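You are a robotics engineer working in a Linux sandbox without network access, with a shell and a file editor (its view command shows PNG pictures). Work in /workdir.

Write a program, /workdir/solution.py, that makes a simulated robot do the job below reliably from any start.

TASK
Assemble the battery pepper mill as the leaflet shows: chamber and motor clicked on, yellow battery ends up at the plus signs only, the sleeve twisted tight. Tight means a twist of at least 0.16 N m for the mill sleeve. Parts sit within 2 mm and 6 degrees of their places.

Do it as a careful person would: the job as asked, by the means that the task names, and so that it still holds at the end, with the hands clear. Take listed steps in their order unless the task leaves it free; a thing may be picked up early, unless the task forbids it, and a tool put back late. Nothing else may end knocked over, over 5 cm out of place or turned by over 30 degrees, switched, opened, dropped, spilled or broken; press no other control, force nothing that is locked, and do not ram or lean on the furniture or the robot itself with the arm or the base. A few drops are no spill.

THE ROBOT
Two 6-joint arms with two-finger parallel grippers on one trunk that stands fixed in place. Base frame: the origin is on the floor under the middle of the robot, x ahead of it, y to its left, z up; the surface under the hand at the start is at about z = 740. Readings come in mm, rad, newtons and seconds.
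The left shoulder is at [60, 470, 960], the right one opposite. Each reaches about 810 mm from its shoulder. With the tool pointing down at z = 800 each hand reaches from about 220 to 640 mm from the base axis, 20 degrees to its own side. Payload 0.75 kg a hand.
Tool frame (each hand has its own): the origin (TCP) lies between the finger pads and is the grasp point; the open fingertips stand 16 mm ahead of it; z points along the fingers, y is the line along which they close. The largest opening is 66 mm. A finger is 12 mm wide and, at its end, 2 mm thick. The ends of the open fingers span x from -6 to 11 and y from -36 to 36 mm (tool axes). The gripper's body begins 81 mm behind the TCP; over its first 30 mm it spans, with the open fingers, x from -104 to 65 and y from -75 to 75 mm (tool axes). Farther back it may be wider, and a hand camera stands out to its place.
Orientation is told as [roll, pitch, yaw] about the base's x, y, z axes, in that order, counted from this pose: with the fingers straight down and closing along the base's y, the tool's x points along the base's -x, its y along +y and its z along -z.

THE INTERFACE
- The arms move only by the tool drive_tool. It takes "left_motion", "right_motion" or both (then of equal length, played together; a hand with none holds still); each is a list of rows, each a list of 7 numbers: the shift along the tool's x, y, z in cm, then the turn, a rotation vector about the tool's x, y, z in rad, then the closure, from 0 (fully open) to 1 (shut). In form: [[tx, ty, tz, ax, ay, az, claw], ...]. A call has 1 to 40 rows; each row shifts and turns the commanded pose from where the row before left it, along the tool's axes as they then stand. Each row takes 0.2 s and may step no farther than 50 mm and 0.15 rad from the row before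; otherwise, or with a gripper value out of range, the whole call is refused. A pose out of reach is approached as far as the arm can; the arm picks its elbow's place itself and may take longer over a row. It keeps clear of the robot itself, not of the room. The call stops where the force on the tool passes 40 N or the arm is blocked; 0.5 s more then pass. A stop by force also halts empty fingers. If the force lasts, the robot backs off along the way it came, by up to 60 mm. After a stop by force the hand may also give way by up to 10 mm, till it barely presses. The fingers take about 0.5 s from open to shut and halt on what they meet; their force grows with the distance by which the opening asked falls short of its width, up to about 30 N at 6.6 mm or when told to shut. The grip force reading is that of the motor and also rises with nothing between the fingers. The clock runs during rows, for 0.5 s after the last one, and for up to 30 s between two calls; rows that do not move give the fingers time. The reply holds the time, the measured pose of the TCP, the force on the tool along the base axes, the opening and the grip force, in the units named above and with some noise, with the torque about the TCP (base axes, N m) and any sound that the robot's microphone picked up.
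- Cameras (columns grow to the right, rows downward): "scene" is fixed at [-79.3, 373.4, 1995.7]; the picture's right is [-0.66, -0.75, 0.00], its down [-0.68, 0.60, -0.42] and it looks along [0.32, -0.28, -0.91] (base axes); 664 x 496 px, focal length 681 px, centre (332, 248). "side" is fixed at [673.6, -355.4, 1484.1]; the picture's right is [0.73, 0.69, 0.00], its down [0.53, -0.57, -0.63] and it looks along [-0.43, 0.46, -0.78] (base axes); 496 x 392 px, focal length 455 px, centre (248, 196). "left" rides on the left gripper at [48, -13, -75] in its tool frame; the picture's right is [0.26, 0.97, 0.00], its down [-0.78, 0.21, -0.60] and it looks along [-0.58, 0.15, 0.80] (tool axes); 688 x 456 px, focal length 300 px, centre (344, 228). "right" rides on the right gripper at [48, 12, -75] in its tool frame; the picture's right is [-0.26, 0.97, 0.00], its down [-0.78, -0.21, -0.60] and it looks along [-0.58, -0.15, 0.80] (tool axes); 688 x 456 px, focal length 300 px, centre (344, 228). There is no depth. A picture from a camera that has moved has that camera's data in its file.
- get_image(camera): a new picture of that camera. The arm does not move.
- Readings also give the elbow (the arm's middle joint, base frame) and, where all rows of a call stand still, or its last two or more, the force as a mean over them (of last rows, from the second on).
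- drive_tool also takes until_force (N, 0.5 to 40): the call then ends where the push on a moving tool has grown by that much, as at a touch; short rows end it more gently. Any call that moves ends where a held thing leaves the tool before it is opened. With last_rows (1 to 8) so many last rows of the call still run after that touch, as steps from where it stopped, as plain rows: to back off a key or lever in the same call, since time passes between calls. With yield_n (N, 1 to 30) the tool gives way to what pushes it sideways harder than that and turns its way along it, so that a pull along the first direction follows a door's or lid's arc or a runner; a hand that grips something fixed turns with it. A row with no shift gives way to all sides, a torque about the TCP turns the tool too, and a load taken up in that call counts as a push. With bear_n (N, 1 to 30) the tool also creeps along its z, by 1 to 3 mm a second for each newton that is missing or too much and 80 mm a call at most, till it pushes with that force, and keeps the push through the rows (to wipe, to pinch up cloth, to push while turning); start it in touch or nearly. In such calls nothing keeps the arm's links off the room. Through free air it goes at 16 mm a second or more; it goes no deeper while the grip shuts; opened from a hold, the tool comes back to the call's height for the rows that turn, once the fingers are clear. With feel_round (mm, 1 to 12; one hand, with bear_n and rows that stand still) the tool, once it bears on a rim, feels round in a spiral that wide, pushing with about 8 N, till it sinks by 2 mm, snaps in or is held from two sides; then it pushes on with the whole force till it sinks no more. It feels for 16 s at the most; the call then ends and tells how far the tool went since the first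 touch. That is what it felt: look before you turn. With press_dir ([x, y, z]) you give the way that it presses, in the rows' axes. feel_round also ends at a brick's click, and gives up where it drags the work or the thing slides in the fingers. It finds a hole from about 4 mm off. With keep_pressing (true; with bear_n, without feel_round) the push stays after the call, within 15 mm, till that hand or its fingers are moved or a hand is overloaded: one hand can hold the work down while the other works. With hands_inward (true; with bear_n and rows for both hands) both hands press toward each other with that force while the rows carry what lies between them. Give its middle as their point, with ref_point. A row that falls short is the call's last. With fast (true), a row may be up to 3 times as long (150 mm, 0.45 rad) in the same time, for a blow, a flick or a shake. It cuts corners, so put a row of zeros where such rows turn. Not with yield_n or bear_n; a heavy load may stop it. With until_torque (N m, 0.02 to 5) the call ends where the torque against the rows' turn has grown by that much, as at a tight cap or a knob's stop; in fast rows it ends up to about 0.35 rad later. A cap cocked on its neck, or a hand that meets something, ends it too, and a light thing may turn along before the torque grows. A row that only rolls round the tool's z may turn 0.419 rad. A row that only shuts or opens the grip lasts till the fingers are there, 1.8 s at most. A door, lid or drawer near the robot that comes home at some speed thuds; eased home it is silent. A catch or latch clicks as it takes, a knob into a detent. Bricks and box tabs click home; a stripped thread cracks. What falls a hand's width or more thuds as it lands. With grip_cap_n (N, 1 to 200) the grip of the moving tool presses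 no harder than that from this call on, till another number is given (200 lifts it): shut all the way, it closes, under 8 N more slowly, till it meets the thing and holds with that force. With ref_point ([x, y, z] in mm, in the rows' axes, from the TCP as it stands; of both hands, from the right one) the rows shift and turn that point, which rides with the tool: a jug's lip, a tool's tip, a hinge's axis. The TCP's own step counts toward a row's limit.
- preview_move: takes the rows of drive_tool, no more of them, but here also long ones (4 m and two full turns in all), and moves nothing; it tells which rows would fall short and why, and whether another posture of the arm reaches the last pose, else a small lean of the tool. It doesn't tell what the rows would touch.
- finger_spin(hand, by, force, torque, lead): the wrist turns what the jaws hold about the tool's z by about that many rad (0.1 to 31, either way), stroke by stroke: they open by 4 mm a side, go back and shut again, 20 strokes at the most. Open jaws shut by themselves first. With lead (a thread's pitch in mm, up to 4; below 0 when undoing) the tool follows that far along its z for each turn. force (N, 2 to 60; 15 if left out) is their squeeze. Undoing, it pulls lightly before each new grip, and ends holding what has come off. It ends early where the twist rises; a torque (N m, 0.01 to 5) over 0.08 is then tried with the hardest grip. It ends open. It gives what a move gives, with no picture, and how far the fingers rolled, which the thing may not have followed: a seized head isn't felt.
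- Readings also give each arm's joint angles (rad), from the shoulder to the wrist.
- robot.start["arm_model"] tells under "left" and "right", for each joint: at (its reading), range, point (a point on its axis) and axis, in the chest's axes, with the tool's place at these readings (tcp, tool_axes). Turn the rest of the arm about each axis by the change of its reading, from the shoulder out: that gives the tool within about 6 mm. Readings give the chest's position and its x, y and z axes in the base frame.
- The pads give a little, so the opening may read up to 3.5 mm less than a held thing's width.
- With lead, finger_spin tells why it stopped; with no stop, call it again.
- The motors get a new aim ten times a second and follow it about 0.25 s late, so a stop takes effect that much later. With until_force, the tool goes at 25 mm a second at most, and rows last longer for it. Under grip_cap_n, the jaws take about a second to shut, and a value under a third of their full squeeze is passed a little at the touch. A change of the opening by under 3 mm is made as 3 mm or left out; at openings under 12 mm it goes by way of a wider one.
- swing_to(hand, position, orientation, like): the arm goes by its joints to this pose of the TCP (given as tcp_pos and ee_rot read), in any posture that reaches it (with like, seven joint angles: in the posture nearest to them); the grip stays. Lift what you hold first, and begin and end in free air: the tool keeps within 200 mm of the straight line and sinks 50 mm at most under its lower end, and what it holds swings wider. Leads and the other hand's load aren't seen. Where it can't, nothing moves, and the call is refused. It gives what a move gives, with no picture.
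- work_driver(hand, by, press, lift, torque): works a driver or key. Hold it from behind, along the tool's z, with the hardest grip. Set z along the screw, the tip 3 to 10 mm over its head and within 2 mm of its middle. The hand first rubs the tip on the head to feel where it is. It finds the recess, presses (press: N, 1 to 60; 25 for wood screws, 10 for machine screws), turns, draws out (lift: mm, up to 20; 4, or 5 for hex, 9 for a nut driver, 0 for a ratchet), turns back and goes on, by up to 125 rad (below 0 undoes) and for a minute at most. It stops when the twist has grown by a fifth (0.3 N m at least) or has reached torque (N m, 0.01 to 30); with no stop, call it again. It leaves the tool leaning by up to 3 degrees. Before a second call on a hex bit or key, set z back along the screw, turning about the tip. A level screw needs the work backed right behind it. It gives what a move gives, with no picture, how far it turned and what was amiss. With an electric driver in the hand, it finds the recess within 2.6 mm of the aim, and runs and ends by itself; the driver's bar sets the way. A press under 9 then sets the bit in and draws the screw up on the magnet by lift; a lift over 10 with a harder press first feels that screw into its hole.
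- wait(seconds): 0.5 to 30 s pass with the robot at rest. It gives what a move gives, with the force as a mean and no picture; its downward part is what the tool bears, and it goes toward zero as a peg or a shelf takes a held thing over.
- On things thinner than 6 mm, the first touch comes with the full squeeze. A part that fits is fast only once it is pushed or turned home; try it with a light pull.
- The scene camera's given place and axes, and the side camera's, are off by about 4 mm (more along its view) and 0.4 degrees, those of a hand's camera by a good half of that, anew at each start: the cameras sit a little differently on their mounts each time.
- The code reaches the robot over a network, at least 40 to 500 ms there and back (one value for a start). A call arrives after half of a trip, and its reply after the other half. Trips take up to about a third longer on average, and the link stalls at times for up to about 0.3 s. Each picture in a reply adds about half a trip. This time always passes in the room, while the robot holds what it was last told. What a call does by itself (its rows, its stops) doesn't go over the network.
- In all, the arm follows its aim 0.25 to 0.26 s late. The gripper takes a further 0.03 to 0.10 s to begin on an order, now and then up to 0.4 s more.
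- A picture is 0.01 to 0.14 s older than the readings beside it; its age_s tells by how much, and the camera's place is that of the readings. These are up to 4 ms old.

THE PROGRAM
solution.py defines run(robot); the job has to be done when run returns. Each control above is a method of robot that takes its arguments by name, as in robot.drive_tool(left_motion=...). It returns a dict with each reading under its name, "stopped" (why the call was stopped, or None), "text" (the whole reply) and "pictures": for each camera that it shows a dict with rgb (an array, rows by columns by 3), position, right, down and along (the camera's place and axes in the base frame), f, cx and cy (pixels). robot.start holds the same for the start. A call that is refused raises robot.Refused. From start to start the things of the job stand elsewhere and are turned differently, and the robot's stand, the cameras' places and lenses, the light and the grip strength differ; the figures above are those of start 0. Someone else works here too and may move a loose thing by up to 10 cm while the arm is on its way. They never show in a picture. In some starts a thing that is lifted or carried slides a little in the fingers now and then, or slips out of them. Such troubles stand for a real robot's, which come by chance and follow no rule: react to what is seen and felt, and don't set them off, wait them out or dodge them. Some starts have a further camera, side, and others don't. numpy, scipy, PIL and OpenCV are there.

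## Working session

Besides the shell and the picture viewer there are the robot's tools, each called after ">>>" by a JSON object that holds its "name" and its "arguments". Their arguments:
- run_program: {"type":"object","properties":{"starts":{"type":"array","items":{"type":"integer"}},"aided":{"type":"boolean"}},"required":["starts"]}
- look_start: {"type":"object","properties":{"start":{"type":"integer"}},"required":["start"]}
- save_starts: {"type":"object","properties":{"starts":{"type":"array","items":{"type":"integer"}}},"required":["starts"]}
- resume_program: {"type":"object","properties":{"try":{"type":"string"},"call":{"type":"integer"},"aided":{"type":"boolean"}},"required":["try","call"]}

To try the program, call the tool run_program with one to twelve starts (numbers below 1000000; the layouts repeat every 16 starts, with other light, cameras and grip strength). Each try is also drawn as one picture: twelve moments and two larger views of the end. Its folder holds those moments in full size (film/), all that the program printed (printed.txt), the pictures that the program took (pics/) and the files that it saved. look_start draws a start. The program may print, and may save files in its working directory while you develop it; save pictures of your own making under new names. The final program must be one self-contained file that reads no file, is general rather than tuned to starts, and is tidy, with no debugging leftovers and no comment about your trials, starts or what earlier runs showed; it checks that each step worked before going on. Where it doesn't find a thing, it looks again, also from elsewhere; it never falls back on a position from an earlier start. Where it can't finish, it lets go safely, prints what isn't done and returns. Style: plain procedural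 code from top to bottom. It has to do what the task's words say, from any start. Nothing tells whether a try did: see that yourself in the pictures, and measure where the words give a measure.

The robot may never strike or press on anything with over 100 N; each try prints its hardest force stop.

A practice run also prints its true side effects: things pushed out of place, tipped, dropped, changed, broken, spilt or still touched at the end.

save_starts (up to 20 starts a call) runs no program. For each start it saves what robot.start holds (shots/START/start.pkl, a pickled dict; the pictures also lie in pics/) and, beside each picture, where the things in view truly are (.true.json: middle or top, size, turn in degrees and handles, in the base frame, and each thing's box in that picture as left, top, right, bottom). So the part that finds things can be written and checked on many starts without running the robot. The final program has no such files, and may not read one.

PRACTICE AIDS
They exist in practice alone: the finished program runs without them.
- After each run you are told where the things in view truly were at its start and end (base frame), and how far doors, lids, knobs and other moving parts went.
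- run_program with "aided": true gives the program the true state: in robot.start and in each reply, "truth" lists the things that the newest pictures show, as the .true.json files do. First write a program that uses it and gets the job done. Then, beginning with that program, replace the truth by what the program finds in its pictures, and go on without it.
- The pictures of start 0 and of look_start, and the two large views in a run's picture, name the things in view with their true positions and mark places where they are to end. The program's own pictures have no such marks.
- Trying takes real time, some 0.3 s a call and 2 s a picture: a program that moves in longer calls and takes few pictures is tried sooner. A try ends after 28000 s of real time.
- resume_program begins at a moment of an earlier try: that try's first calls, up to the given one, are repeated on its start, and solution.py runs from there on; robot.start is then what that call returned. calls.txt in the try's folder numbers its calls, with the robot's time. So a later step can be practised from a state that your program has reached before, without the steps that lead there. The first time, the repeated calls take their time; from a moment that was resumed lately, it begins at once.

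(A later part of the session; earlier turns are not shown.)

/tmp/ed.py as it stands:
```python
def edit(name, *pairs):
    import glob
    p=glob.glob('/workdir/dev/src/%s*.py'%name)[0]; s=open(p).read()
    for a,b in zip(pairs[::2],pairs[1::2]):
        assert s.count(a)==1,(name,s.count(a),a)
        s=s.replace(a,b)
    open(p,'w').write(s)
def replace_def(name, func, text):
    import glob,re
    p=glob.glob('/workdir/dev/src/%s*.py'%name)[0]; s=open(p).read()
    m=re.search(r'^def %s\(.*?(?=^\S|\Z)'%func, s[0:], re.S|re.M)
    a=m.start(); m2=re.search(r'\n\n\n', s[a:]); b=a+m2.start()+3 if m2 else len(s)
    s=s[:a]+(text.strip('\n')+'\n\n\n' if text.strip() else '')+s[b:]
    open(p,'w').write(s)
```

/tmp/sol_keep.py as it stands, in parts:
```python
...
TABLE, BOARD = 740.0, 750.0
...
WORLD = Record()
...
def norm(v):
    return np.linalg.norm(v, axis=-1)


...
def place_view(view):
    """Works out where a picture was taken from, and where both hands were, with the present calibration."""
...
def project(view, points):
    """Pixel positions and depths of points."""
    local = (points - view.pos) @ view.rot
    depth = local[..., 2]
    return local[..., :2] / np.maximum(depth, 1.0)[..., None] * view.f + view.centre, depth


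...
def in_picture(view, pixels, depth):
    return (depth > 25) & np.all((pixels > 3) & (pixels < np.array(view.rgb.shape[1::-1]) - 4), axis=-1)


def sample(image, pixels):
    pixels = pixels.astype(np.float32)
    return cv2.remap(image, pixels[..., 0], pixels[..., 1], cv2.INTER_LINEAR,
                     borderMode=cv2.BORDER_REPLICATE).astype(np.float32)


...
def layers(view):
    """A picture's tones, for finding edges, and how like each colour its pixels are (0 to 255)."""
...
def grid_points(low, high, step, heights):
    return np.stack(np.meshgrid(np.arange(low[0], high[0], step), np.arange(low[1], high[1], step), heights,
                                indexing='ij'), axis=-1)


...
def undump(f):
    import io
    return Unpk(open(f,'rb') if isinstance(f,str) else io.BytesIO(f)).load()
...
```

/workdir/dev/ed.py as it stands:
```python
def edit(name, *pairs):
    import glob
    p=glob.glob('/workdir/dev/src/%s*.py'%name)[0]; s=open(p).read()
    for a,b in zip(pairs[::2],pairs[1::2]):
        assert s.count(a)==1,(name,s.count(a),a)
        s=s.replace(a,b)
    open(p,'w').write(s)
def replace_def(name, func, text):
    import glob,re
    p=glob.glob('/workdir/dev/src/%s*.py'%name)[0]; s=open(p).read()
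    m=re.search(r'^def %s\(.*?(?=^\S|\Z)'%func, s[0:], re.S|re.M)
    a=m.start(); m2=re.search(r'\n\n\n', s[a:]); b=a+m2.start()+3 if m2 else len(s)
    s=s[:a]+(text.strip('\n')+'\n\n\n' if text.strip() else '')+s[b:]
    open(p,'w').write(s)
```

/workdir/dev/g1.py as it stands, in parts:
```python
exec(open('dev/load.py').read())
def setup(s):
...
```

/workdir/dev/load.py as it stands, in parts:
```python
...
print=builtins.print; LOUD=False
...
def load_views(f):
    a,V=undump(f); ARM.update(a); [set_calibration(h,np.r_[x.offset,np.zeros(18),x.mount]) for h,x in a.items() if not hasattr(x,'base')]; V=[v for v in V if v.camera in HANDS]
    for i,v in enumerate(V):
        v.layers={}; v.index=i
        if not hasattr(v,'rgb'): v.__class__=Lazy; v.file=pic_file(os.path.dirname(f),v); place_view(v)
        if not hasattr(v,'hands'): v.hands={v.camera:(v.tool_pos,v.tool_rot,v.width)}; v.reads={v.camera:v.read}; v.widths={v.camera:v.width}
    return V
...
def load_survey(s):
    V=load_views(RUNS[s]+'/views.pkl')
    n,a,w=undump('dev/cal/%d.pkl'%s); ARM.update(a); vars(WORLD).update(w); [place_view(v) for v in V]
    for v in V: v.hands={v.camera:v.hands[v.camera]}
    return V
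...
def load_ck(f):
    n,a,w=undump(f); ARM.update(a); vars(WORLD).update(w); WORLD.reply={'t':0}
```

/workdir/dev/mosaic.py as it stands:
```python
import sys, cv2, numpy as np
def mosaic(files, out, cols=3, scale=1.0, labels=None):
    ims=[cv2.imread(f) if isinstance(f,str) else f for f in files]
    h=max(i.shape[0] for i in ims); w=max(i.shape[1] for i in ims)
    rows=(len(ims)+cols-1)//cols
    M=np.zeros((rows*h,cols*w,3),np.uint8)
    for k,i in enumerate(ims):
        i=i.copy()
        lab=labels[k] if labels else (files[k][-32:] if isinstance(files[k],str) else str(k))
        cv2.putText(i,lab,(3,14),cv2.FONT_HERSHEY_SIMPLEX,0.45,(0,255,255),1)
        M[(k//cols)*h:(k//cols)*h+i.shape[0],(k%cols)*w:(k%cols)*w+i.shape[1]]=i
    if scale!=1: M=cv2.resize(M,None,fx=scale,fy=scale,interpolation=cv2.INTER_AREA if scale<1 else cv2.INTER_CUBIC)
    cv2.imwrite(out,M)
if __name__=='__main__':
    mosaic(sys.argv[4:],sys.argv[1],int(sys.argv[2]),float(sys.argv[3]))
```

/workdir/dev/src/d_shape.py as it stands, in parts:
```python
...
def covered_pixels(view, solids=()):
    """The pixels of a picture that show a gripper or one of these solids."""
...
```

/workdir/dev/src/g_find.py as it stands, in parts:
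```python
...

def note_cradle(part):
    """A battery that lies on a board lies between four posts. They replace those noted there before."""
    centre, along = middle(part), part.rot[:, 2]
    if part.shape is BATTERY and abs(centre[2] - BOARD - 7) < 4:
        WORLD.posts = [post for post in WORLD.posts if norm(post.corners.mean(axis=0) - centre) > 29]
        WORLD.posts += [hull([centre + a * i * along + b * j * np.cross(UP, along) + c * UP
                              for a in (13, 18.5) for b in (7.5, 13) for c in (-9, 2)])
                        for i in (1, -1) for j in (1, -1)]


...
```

View /workdir/dev/m1.png

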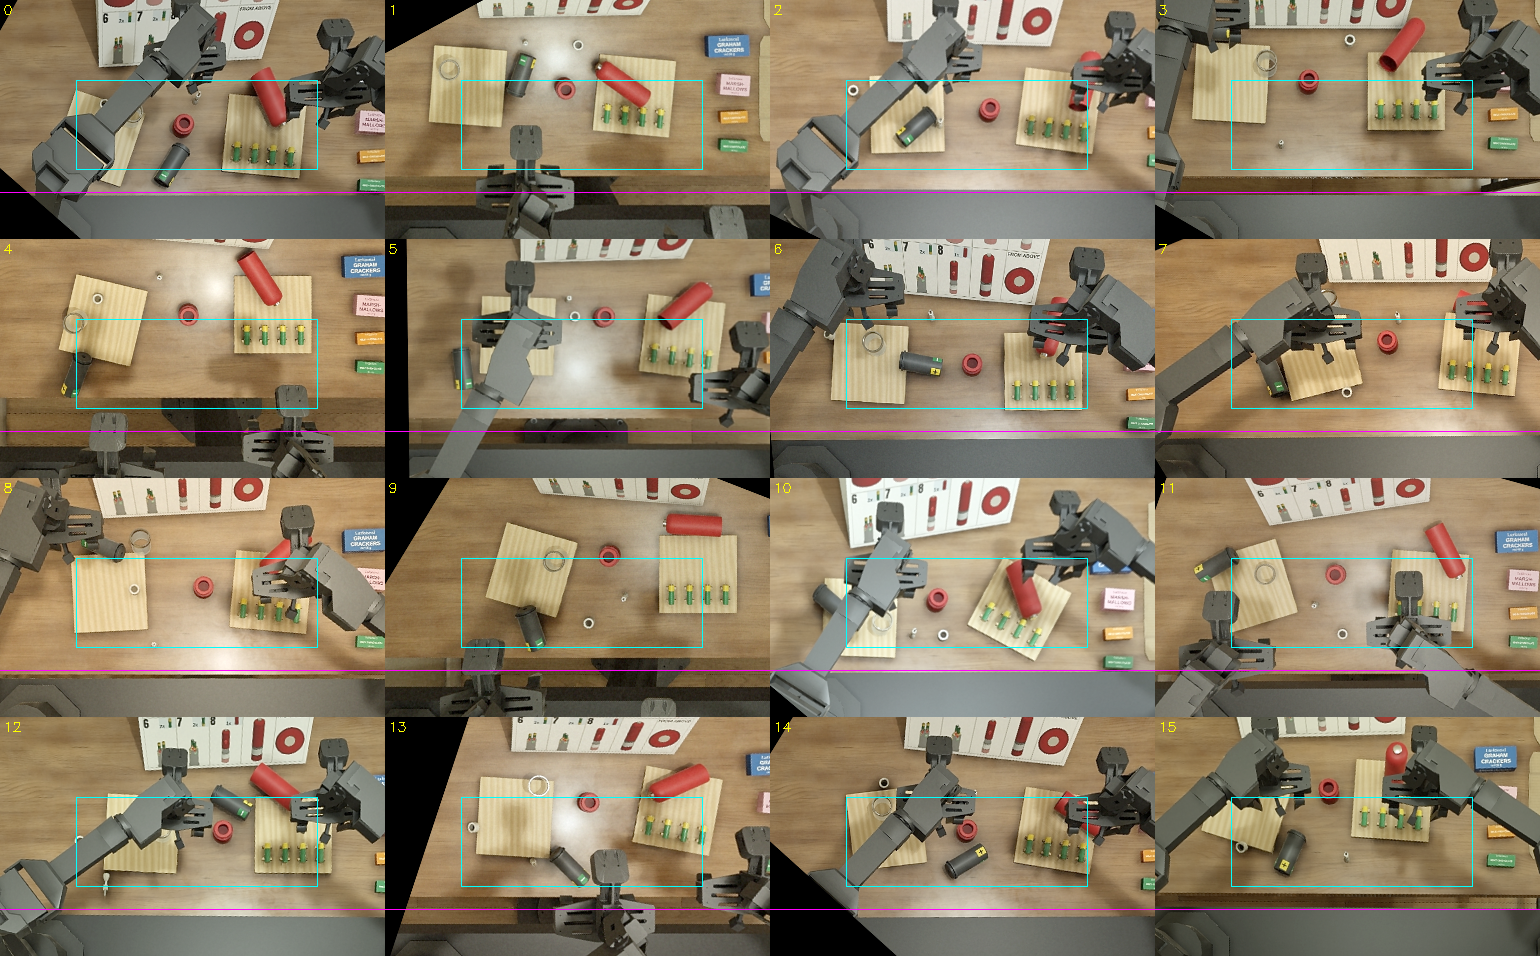

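```bash
cd /workdir; sed -n 1,82p dev/src/g_find.py; sed -n 186,224p dev/src/g_find.py; sed -n 12,109p dev/src/d_cam.py; grep -n -A8 "^SURVEY" dev/src/e_cal.py
```

```text
# ---------------------------------------------------------------- finding things on the table

AREA_LOW, AREA_HIGH = np.array([160.0, -480.0]), np.array([740.0, 600.0])
CELL = 2.0
STANDING = (FOOT, RING, SHAFT, CHAMBER)


def mean_colours(views, points, colours):
    """How like each colour some points look, on average over the pictures that show them."""
    flat = points.reshape(-1, 3).astype(np.float32)
    total, count = np.zeros((len(flat), len(colours)), np.float32), np.full(len(flat), len(views) / 30, np.float32)
    for view in views:
        pixels, depth = project(view, flat)
        index = np.flatnonzero(in_picture(view, pixels, depth))
        columns, rows = np.rint(pixels[index]).astype(int).T
        clear = covered_pixels(view, WORLD.stands)[rows, columns] == 0
        total[index[clear]] += np.dstack([layers(view)[c] for c in colours])[rows[clear], columns[clear]]
        count[index[clear]] += 1
    return {c: (total[:, i] / count / 255).reshape(points.shape[:-1]) for i, c in enumerate(colours)}


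def find_stands(views):
    """The leaflets that stand facing the robot, each from a plane of printed points and the paper along it."""
    rng, stands = np.random.default_rng(0), []
    points = WORLD.landmarks[WORLD.landmarks[:, 2] > TABLE + 40]
    WORLD.stands = []
    while len(points) >= 12:
        a, b, c = points[rng.integers(len(points), size=(3, 600))]
        normals = unit(np.cross(b - a, c - a) + 1e-9)
        on_plane = np.abs(normals @ points.T - (normals * a).sum(axis=1, keepdims=True)) < 3
        on_plane &= np.abs(normals @ heading(np.pi, 0.5))[:, None] > 0.88
        chosen = on_plane[on_plane.sum(axis=1).argmax()]
        printed, points = points[chosen], points[~chosen]
        if len(printed) < 12 or np.ptp(printed[:, 2]) < 60:
            break
        centre = np.median(printed, axis=0)
        normal = np.linalg.svd(printed - printed.mean(axis=0), full_matrices=False)[2][2]
        normal *= np.sign(normal[2])
        across = unit(np.cross(UP, normal))
        rising = np.cross(normal, across) / np.cross(normal, across)[2]
        base = centre - normal * np.dot(centre - printed.mean(axis=0), normal) + (TABLE - centre[2]) * rising
        spots = np.arange(-450.0, 450.0, 5)
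        paper = mean_colours(views, base + spots[:, None, None] * across
                             + np.arange(8.0, 40, 4)[:, None] * rising, ['pale'])['pale'].mean(axis=1) > 0.45
        known = np.percentile((printed - base) @ across, [3, 97])
        between = (spots > known[0] - 3) & (spots < known[1] + 3)
        print('DEV stand', len(printed), normal, base.round(), paper[between].mean())  # DEV
        if paper[between].mean() > 0.4:
            runs = ndimage.label(ndimage.binary_closing(paper | between, np.ones(7)))[0]
            ends = spots[runs == runs[np.abs(spots - known.mean()).argmin()]][[0, -1]] + [-5, 5]
            ridge = max(printed[:, 2].max() + 15 - TABLE, 265) * rising
            stands.append(hull([base + end * across + step for end in ends
                                for step in (-10 * rising, ridge, ridge * [2, 2, 0] - 10 * UP)]))
            points = points[solid_distance(stands[-1], points) > 15]
    WORLD.stands = stands


def cells(points):
    """Indices into the height map."""
    index = np.clip((points[..., :2] - AREA_LOW) / CELL + 0.5, 0, np.array(WORLD.floor.shape) - 1).astype(int)
    return index[..., 0], index[..., 1]


def grid_points(low, high, step, heights):
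    return np.stack(np.meshgrid(np.arange(low[0], high[0], step), np.arange(low[1], high[1], step), heights,
                                indexing='ij'), axis=-1)


def find_boards(views):
    """The height map of the table with the boards on it."""
    wood = mean_colours(views, grid_points(AREA_LOW, AREA_HIGH, CELL, [BOARD])[:, :, 0], ['board'])['board']
    wood = cv2.morphologyEx(cv2.morphologyEx((wood > 0.4).astype(np.uint8), cv2.MORPH_CLOSE, np.ones((5, 5))),
                            cv2.MORPH_OPEN, np.ones((7, 7)))
    boards = np.zeros_like(wood)
    for outline in cv2.findContours(wood, cv2.RETR_EXTERNAL, cv2.CHAIN_APPROX_SIMPLE)[0]:
        box = cv2.boxPoints(cv2.minAreaRect(outline))
        filled = cv2.contourArea(outline) > 0.7 * cv2.contourArea(box)
        if cv2.contourArea(outline) * CELL ** 2 > 80 * 80:
            cv2.fillPoly(boards, [np.rint(box).astype(np.int32) if filled else outline], 1)
    WORLD.floor = np.where(cv2.dilate(boards, np.ones((3, 3))) > 0, BOARD, TABLE)


    worth = [visible(view, cloud, others).mean() / norm(view.pos - middle(part)) for view in views]
    return [views[i] for i in np.argsort(worth)[::-1][:count] if worth[i] > 0]


def flipped(part):
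    rot = part.rot @ about(0, np.pi)
    return new_part(part.shape, middle(part) - rot[:, 2] * part.shape.height / 2, rot)


def is_resting(part):
    return TABLE - 4 < middle(part)[2] - resting_height(part.shape, part.rot[:, 2]) < BOARD + 4


def candidates(shape, volume, views, known):
    """Matches for a part that is not among the known ones, the likeliest first."""
    found = []
    for guess in colour_guesses(shape, volume, 24):
        near, swing = best_views(guess, views, known), 3.0 / max(shape.height / 2, shape.radius + 5)
        if not near:
            continue
        fit_part(guess, near, max(2.5, shape.height / 25), swing, known, starts=50)
        twins = [guess]
        if guess.score > 0.12 and shape is not BATTERY:
            twins.append(flipped(guess))
            if shape.height > 2.5 * shape.radius:
                twins += [new_part(shape, twin.pos + way * shape.height / 9 * twin.rot[:, 2], twin.rot)
                          for twin in twins for way in (1, -1)]
            for twin in twins:
                fit_part(twin, near, 2.5, swing, known)
        part = max(twins, key=lambda twin: twin.score * twin.support ** 0.5 * is_resting(twin))
        part.worth = part.score * min(part.support / 150, 1) + 0.2 * guess.colour
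        print('DEV guess', shape.name, middle(part), part.rot[:, 2], '%.2f %.2f %d' % (part.score, guess.colour, part.support), [(round(t.score, 2), t.support) for t in twins]) if LOUD > 2 else 0  # DEV
        if is_resting(part):
            found.append(part)
            if part.worth > (0.78 if shape is RING else 0.52):
                break
    return sorted(found, key=lambda part: -part.worth)


def place_view(view):
    """Works out where a picture was taken from, and where both hands were, with the present calibration."""
    hand, arm = view.camera, ARM[view.camera]
    bias = np.median(arm.biases, axis=0)
    place, axes = camera_mount(hand)
    rot = turn(-bias[3:]) @ view.given_rot @ axes.T
    view.reads[hand] = posture_near(hand, view.given_pos - bias[:3] - rot @ place, rot, view.reads[hand], True)
    view.hands = {h: (*forward(h, q + joint_error(h, q)), view.widths[h]) for h, q in view.reads.items()}
    place, axes = camera_mount(hand, arm.mount)
    pos, rot = view.hands[hand][:2]
    view.pos, view.rot = pos + rot @ place, rot @ axes


def look(hand):
    """A new picture from a hand's camera."""
    picture, arm = WORLD.robot.get_image(camera=hand)['pictures'][hand], ARM[hand]
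    view = Record(camera=hand, rgb=np.asarray(picture['rgb'], np.uint8), f=picture['f'], layers={},
                  centre=np.array([picture['cx'], picture['cy']]) - 0.5, given_pos=np.array(picture['position']),
                  given_rot=turn(turn_vector(np.array([picture['right'], picture['down'], picture['along']]).T)),
                  reads={h: ARM[h].read for h in HANDS}, widths={h: ARM[h].width for h in HANDS})
    place, axes = camera_mount(hand)
    arm.biases.append(np.r_[view.given_pos - arm.read_pos - arm.read_rot @ place,
                            turn_vector(view.given_rot @ (arm.read_rot @ axes).T)])
    place_view(view)
    return view


def project(view, points):
    """Pixel positions and depths of points."""
    local = (points - view.pos) @ view.rot
    depth = local[..., 2]
    return local[..., :2] / np.maximum(depth, 1.0)[..., None] * view.f + view.centre, depth


def pixel_slopes(view, pixels, depth):
    """How the pixel positions of some points change as the points move."""
    slopes = np.dstack([np.broadcast_to(view.f * np.eye(2), (len(depth), 2, 2)), view.centre - pixels])
    return slopes / np.maximum(depth, 20)[:, None, None] @ view.rot.T


def rays(view, pixels):
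    pixels = np.asarray(pixels, float)
    return unit(np.concatenate([(pixels - view.centre) / view.f, np.ones(pixels.shape[:-1] + (1,))],
                               axis=-1) @ view.rot.T)


def in_picture(view, pixels, depth):
    return (depth > 25) & np.all((pixels > 3) & (pixels < np.array(view.rgb.shape[1::-1]) - 4), axis=-1)


def sample(image, pixels):
    pixels = pixels.astype(np.float32)
    return cv2.remap(image, pixels[..., 0], pixels[..., 1], cv2.INTER_LINEAR,
                     borderMode=cv2.BORDER_REPLICATE).astype(np.float32)


# ---------------------------------------------------------------- colours

def ramp(value, zero, one):
    return np.clip((value - zero) / (one - zero), 0, 1)


def balance_white(views, points):
    """Takes each camera's white from the paper around the printed points that it sees."""
    for hand in HANDS:
        colours = []
        for view in (v for v in views if v.camera == hand):
            pixels, depth = project(view, points + [0, 6, 0])
            pixels = pixels[in_picture(view, pixels, depth)].astype(int)
            colours.append(view.rgb[pixels[:, 1], pixels[:, 0]])
        colours = np.concatenate(colours)
        ARM[hand].white = np.median(colours[colours.min(axis=1) >= np.percentile(colours.min(axis=1), 70)], axis=0)


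def layers(view):
    """A picture's tones, for finding edges, and how like each colour its pixels are (0 to 255)."""
    if not view.layers:
        image = cv2.GaussianBlur(view.rgb, (0, 0), 0.7) / ARM[view.camera].white.astype(np.float32)
        red, green, blue = cv2.split(np.log(image + 0.06))
        warm, sunny, light = red - green, green - blue, image.max(axis=2)
        grey = ramp(np.abs(warm), 0.2, 0.12) * ramp(np.abs(sunny), 0.21, 0.13)
        tone, cool = (0.8 * image) ** 0.7, cv2.GaussianBlur(blue - red, (0, 0), 1)
        slope = np.hypot(*(cv2.Sobel(tone, -1, *order) for order in ((1, 0), (0, 1)))).max(axis=2)
        busy = ramp(cv2.GaussianBlur(cv2.dilate(slope, np.ones((3, 3))), (0, 0), 1.5), 0.1, 0.35)
        fine = ramp(cv2.morphologyEx(cool, cv2.MORPH_TOPHAT, np.ones((31, 31))), 0.07, 0.2)
        maps = dict(red=ramp(warm - sunny, 0.2, 0.45), green=ramp(warm, -0.12, -0.3),
                    yellow=ramp(sunny - np.abs(warm), 0.45, 0.7), pale=grey * ramp(light, 0.2, 0.35),
                    dark=grey * ramp(light, 0.7, 0.5),
                    board=ramp(warm, 0.17, 0.12) * ramp(sunny, 0.12, 0.2) * ramp(light, 0.4, 0.55),
                    steel=fine * busy * ramp(np.abs(cool), 0.45, 0.25), busy=busy, tone=tone)
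        view.layers = {name: (255 * m.clip(0, 1)).astype(np.uint8) for name, m in maps.items()}
    return view.layers


def colour_map(view, colours):
    return np.maximum.reduce([layers(view)[name] for name in colours])


4:SURVEY = [(290, 70, 965, 0, 90, 10), (260, 60, 1000, 0, 90, 20), (440, 150, 980, 0, 90, -10),
5-          (400, 380, 990, -110, 75, -150), (410, 290, 1000, -110, 45, -170), (320, 340, 990, -40, 45, -170),
6-          (450, 320, 970, -60, 45, -110), (380, 380, 970, -90, 60, -110), (450, 260, 955, 0, 90, 70),
7-          (330, 240, 1000, 40, 60, 170), (350, 180, 1000, 40, 30, -160), (480, 200, 965, 30, 60, -170),
8-          (300, 420, 980, -30, 38, 40)]
9-PARKING = (300, 340, 1020, 0, 90, 0)
10-# How far each arm may be off: joint zeros, their change with the angle, the base, the camera's mount.
11-CALIBRATION_SPREAD = np.tile([0.03, 0.02, 0.02, 0.04, 0.04, 0.08] + [0.002] * 12
12-                             + [1, 1, 1, 0.005, 0.005, 0.0001] + [3, 2, 3, 0.003, 0.003, 0.003], 2)
```

```bash
cd /workdir && cat > /tmp/e5.py <<'E'
exec(open('/workdir/dev/ed.py').read())
edit('g_', "def note_cradle(part):", '''def find_edge(views):
    """The table's near edge: the line across at which most pictures show a step in tone."""
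    grid, jumps = grid_points((160, -250), (370, 450), 4.0, [TABLE])[:, ::4, 0], []
    for view in views:
        (near, depth), (far, _) = (project(view, grid + [x, 0, 0]) for x in (-4, 4))
        shown = in_picture(view, near, depth) & (sample(covered_pixels(view), near) == 0)
        jump = norm(sample(layers(view)['tone'], far) - sample(layers(view)['tone'], near))
        jumps.append(np.where(shown, jump, np.nan))
    strength = np.nanpercentile(np.concatenate(jumps + [np.zeros((len(grid), 20))], axis=1), 30, axis=1)
    print('DEV edge', grid[strength.argmax(), 0, 0], strength.round().astype(int))  # DEV
    WORLD.edge = grid[strength.argmax(), 0, 0]


def note_cradle(part):''')
E
python3 /tmp/e5.py; cat > /tmp/a7.py <<'E'
exec(open('dev/load.py').read())
for run in sorted(glob.glob('runs/036_*')+glob.glob('runs/035_*')+glob.glob('runs/034_*')+glob.glob('runs/033_*'),key=lambda r:int(r[-3:])%16):
    try:
        V=load_views(run+'/views.pkl'); load_ck(run+'/ck_1.pkl'); n=undump(run+'/ck_1.pkl')[0]
        V=[v for v in V if v.n<=n]; [place_view(v) for v in V]
        print('L%d'%(int(run[-3:])%16),run[-3:],end=' '); find_edge(V)
    except Exception as e: print(run,repr(e))
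E
python3 /tmp/a7.py | tr -d '\n' | sed 's/L/\nL/g; s/  */ /g' | cut -c1-220
```

```text
L0 176 DEV edge 172.0 [14 16 31 79 69 17 9 8 6 3 4 6 6 4 5 4 4 5 6 6 7 9 6 6 6 6 5 6 7 6 5 5 4 5 5 5 6 5 6 5 5 5 5 4 4 4 4 3 3 3 3 5 4]
L0 160 DEV edge 172.0 [14 17 31 69 62 18 8 7 6 3 3 6 6 4 5 4 4 5 6 6 6 8 5 6 6 6 6 7 6 6 5 5 4 5 5 5 6 5 6 5 5 5 4 4 4 3 3 3 3 3 4 4 3]
L1 145 DEV edge 232.0 [ 6 4 2 2 3 2 2 2 2 2 2 4 3 4 4 3 3 8 74 64 5 4 3 4 3 3 3 2 4 4 5 4 4 3 3 3 4 3 3 5 3 4 4 4 4 6 5 4 4 4 4 5 5]
L1 129 DEV edge 232.0 [ 5 4 2 2 2 2 2 3 2 2 3 3 3 3 4 3 3 7 78 72 5 4 3 4 3 4 3 2 3 4 5 4 4 4 3 3 4 3 3 5 3 4 4 5 5 6 6 4 4 4 5 5 6]runs/033_start113 FileNotFoundError(2, 'No such file or directory')
L2 178 DEV edge 188.0 [ 4 5 6 3 2 5 12 39 5 3 4 7 5 5 4 3 3 4 3 4 5 4 3 2 4 4 3 4 4 4 6 6 6 6 7 5 5 4 5 4 5 6 5 4 5 5 5 3 5 5 5 5 5]
L2 162 DEV edge 188.0 [ 3 6 5 3 2 3 15 46 6 3 4 6 5 6 4 2 3 4 4 4 5 4 3 2 4 4 3 4 4 4 6 6 7 6 7 5 5 5 5 4 5 5 5 4 5 5 4 4 5 6 5 5 5]runs/033_start114 FileNotFoundError(2, 'No such file or directory')
L3 147 DEV edge 236.0 [ 3 3 4 3 2 2 3 2 3 3 2 4 4 3 3 3 3 3 6 73 59 4 4 2 4 2 3 3 2 3 4 4 5 4 3 2 3 4 3 3 5 3 4 4 3 3 5 5 5 4 5 5 3]
L3 131 DEV edge 240.0 [ 2 4 5 3 2 2 3 3 3 2 3 3 4 4 3 3 4 4 5 62 64 6 4 3 5 3 3 3 3 3 4 5 4 4 3 2 3 4 3 3 5 3 4 4 4 3 5 6 5 5 5 6 3]
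L4 180 DEV edge 284.0 [ 7 6 5 3 4 4 3 3 3 3 2 3 3 4 3 4 5 5 4 5 5 5 6 5 4 4 5 5 4 5 10 48 47 4 4 3 4 3 3 3 3 3 4 4 4 3 4 3 3 3 3 4 5]
L5 181 DEV edge 236.0 [ 4 5 3 2 2 2 2 2 2 2 3 4 3 4 4 4 3 4 40 72 21 4 3 4 4 3 4 3 3 4 4 4 4 4 3 3 3 4 4 4 5 4 5 5 5 6 9 5 7 4 3 2 3]runs/033_start117 FileNotFoundError(2, 'No such file or directory')
L6 182 DEV edge 176.0 [ 3 9 18 29 71 51 9 8 7 6 4 3 5 6 3 4 5 3 4 4 4 5 6 4 6 4 4 3 5 7 6 3 3 3 3 2 3 3 3 2 3 4 4 5 4 4 4 3 3 2 2 2 3]
L7 183 DEV edge 188.0 [ 4 4 4 2 2 4 20 30 10 5 4 5 5 3 3 2 2 4 3 3 4 5 4 3 4 4 3 5 5 3 5 4 5 5 8 7 6 5 5 5 5 5 5 4 4 4 4 5 4 4 4 4 3]runs/033_start119 FileNotFoundError(2, 'No such file or directory')
L8 184 DEV edge 188.0 [ 8 5 4 2 2 5 37 43 4 3 4 4 5 5 3 3 4 4 4 4 4 4 3 3 5 4 3 5 4 5 5 5 5 8 7 5 4 4 3 3 4 4 4 4 3 3 3 3 3 3 3 3 3]
L9 153 DEV edge 236.0 [ 5 4 3 2 2 2 2 3 3 2 3 4 4 5 4 4 4 5 36 39 10 5 3 4 3 4 3 4 3 4 4 4 4 5 4 4 4 3 4 5 5 4 5 4 4 4 7 5 5 4 4 4 5]
L9 137 DEV edge 236.0 [ 6 5 4 2 3 3 2 3 3 2 3 4 4 5 5 5 4 6 39 44 10 4 3 4 4 4 3 4 4 4 4 4 4 4 4 4 3 3 4 5 5 4 4 4 4 4 7 5 5 4 4 4 4]
L10 186 DEV edge 184.0 [ 3 3 11 17 20 62 65 22 13 8 5 4 4 5 5 5 4 3 4 5 5 4 5 4 3 5 4 4 4 4 4 4 5 5 4 5 7 8 7 6 6 5 5 6 6 5 6 5 5 6 5 5 5]
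L10 154 DEV edge 184.0 [ 2 4 12 17 23 60 63 22 13 7 5 3 4 6 4 5 5 3 4 5 6 4 5 4 3 5 4 4 4 5 4 4 5 5 4 5 7 8 6 6 5 5 5 6 6 5 6 5 5 6 5 5 4]
L10 138 DEV edge 180.0 [ 2 3 14 20 24 63 48 21 12 6 4 3 4 6 5 5 5 3 4 5 5 4 5 4 3 4 3 4 4 4 4 4 5 5 4 5 7 8 6 6 6 4 5 6 6 5 6 5 6 6 6 5 5]
L12 156 DEV edge 188.0 [ 3 5 5 2 2 3 13 41 6 3 4 5 4 4 3 2 3 3 3 4 5 4 3 3 4 5 3 4 4 4 3 4 5 5 9 7 10 6 3 3 3 3 3 2 2 2 2 2 2 2 2 2 2]
L12 140 DEV edge 188.0 [ 7 7 5 2 3 5 18 43 6 4 5 5 4 4 3 3 3 4 3 4 4 4 3 3 4 4 4 4 4 5 4 4 4 7 8 8 8 6 4 3 4 4 4 3 3 3 3 2 3 2 2 2 3]
L14 190 DEV edge 184.0 [ 4 4 4 3 3 4 16 16 6 3 3 5 5 5 3 3 3 4 4 4 4 3 3 3 4 5 3 4 5 4 4 4 5 5 4 5 5 8 7 8 8 8 7 5 4 5 4 5 4 4 4 4 4]
L15 191 DEV edge 232.0 [ 5 5 2 2 3 3 2 2 2 2 2 3 4 3 3 3 3 6 60 59 5 4 3 4 3 3 3 3 3 5 5 4 4 4 2 3 4 3 4 5 3 5 4 4 4 5 5 4 4 4 6 5 6]
L15 159 DEV edge 236.0 [ 4 4 2 2 2 2 2 2 2 2 3 3 3 4 3 3 3 8 60 63 5 3 2 4 2 4 4 3 3 4 5 5 4 4 2 3 4 3 4 6 3 5 5 4 5 5 5 4 5 5 7 6 7]
L15 143 DEV edge 232.0 [ 6 5 3 3 3 3 3 4 4 3 3 4 4 5 5 4 4 8 54 53 5 4 4 4 3 4 4 3 3 5 5 5 5 4 3 4 5 4 5 6 3 6 5 4 5 6 5 5 4 6 7 7 7]
```

```bash
cd /workdir && ls && wc -l dev/src/*.py
```

```text
dev
pics
runs
shots
solution.py
start0
    97 dev/src/a_head.py
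    90 dev/src/b_kin.py
   135 dev/src/c_move.py
   109 dev/src/d_cam.py
   152 dev/src/d_shape.py
   148 dev/src/e_cal.py
   209 dev/src/f_fit.py
   237 dev/src/g_find.py
   177 dev/src/h_plan.py
    82 dev/src/i_look.py
   261 dev/src/j_grip.py
   276 dev/src/k_pick.py
   241 dev/src/l_place.py
   103 dev/src/m_twist.py
   113 dev/src/n_search.py
    95 dev/src/o_main.py
    56 dev/src/z_dev.py
  2581 total
```

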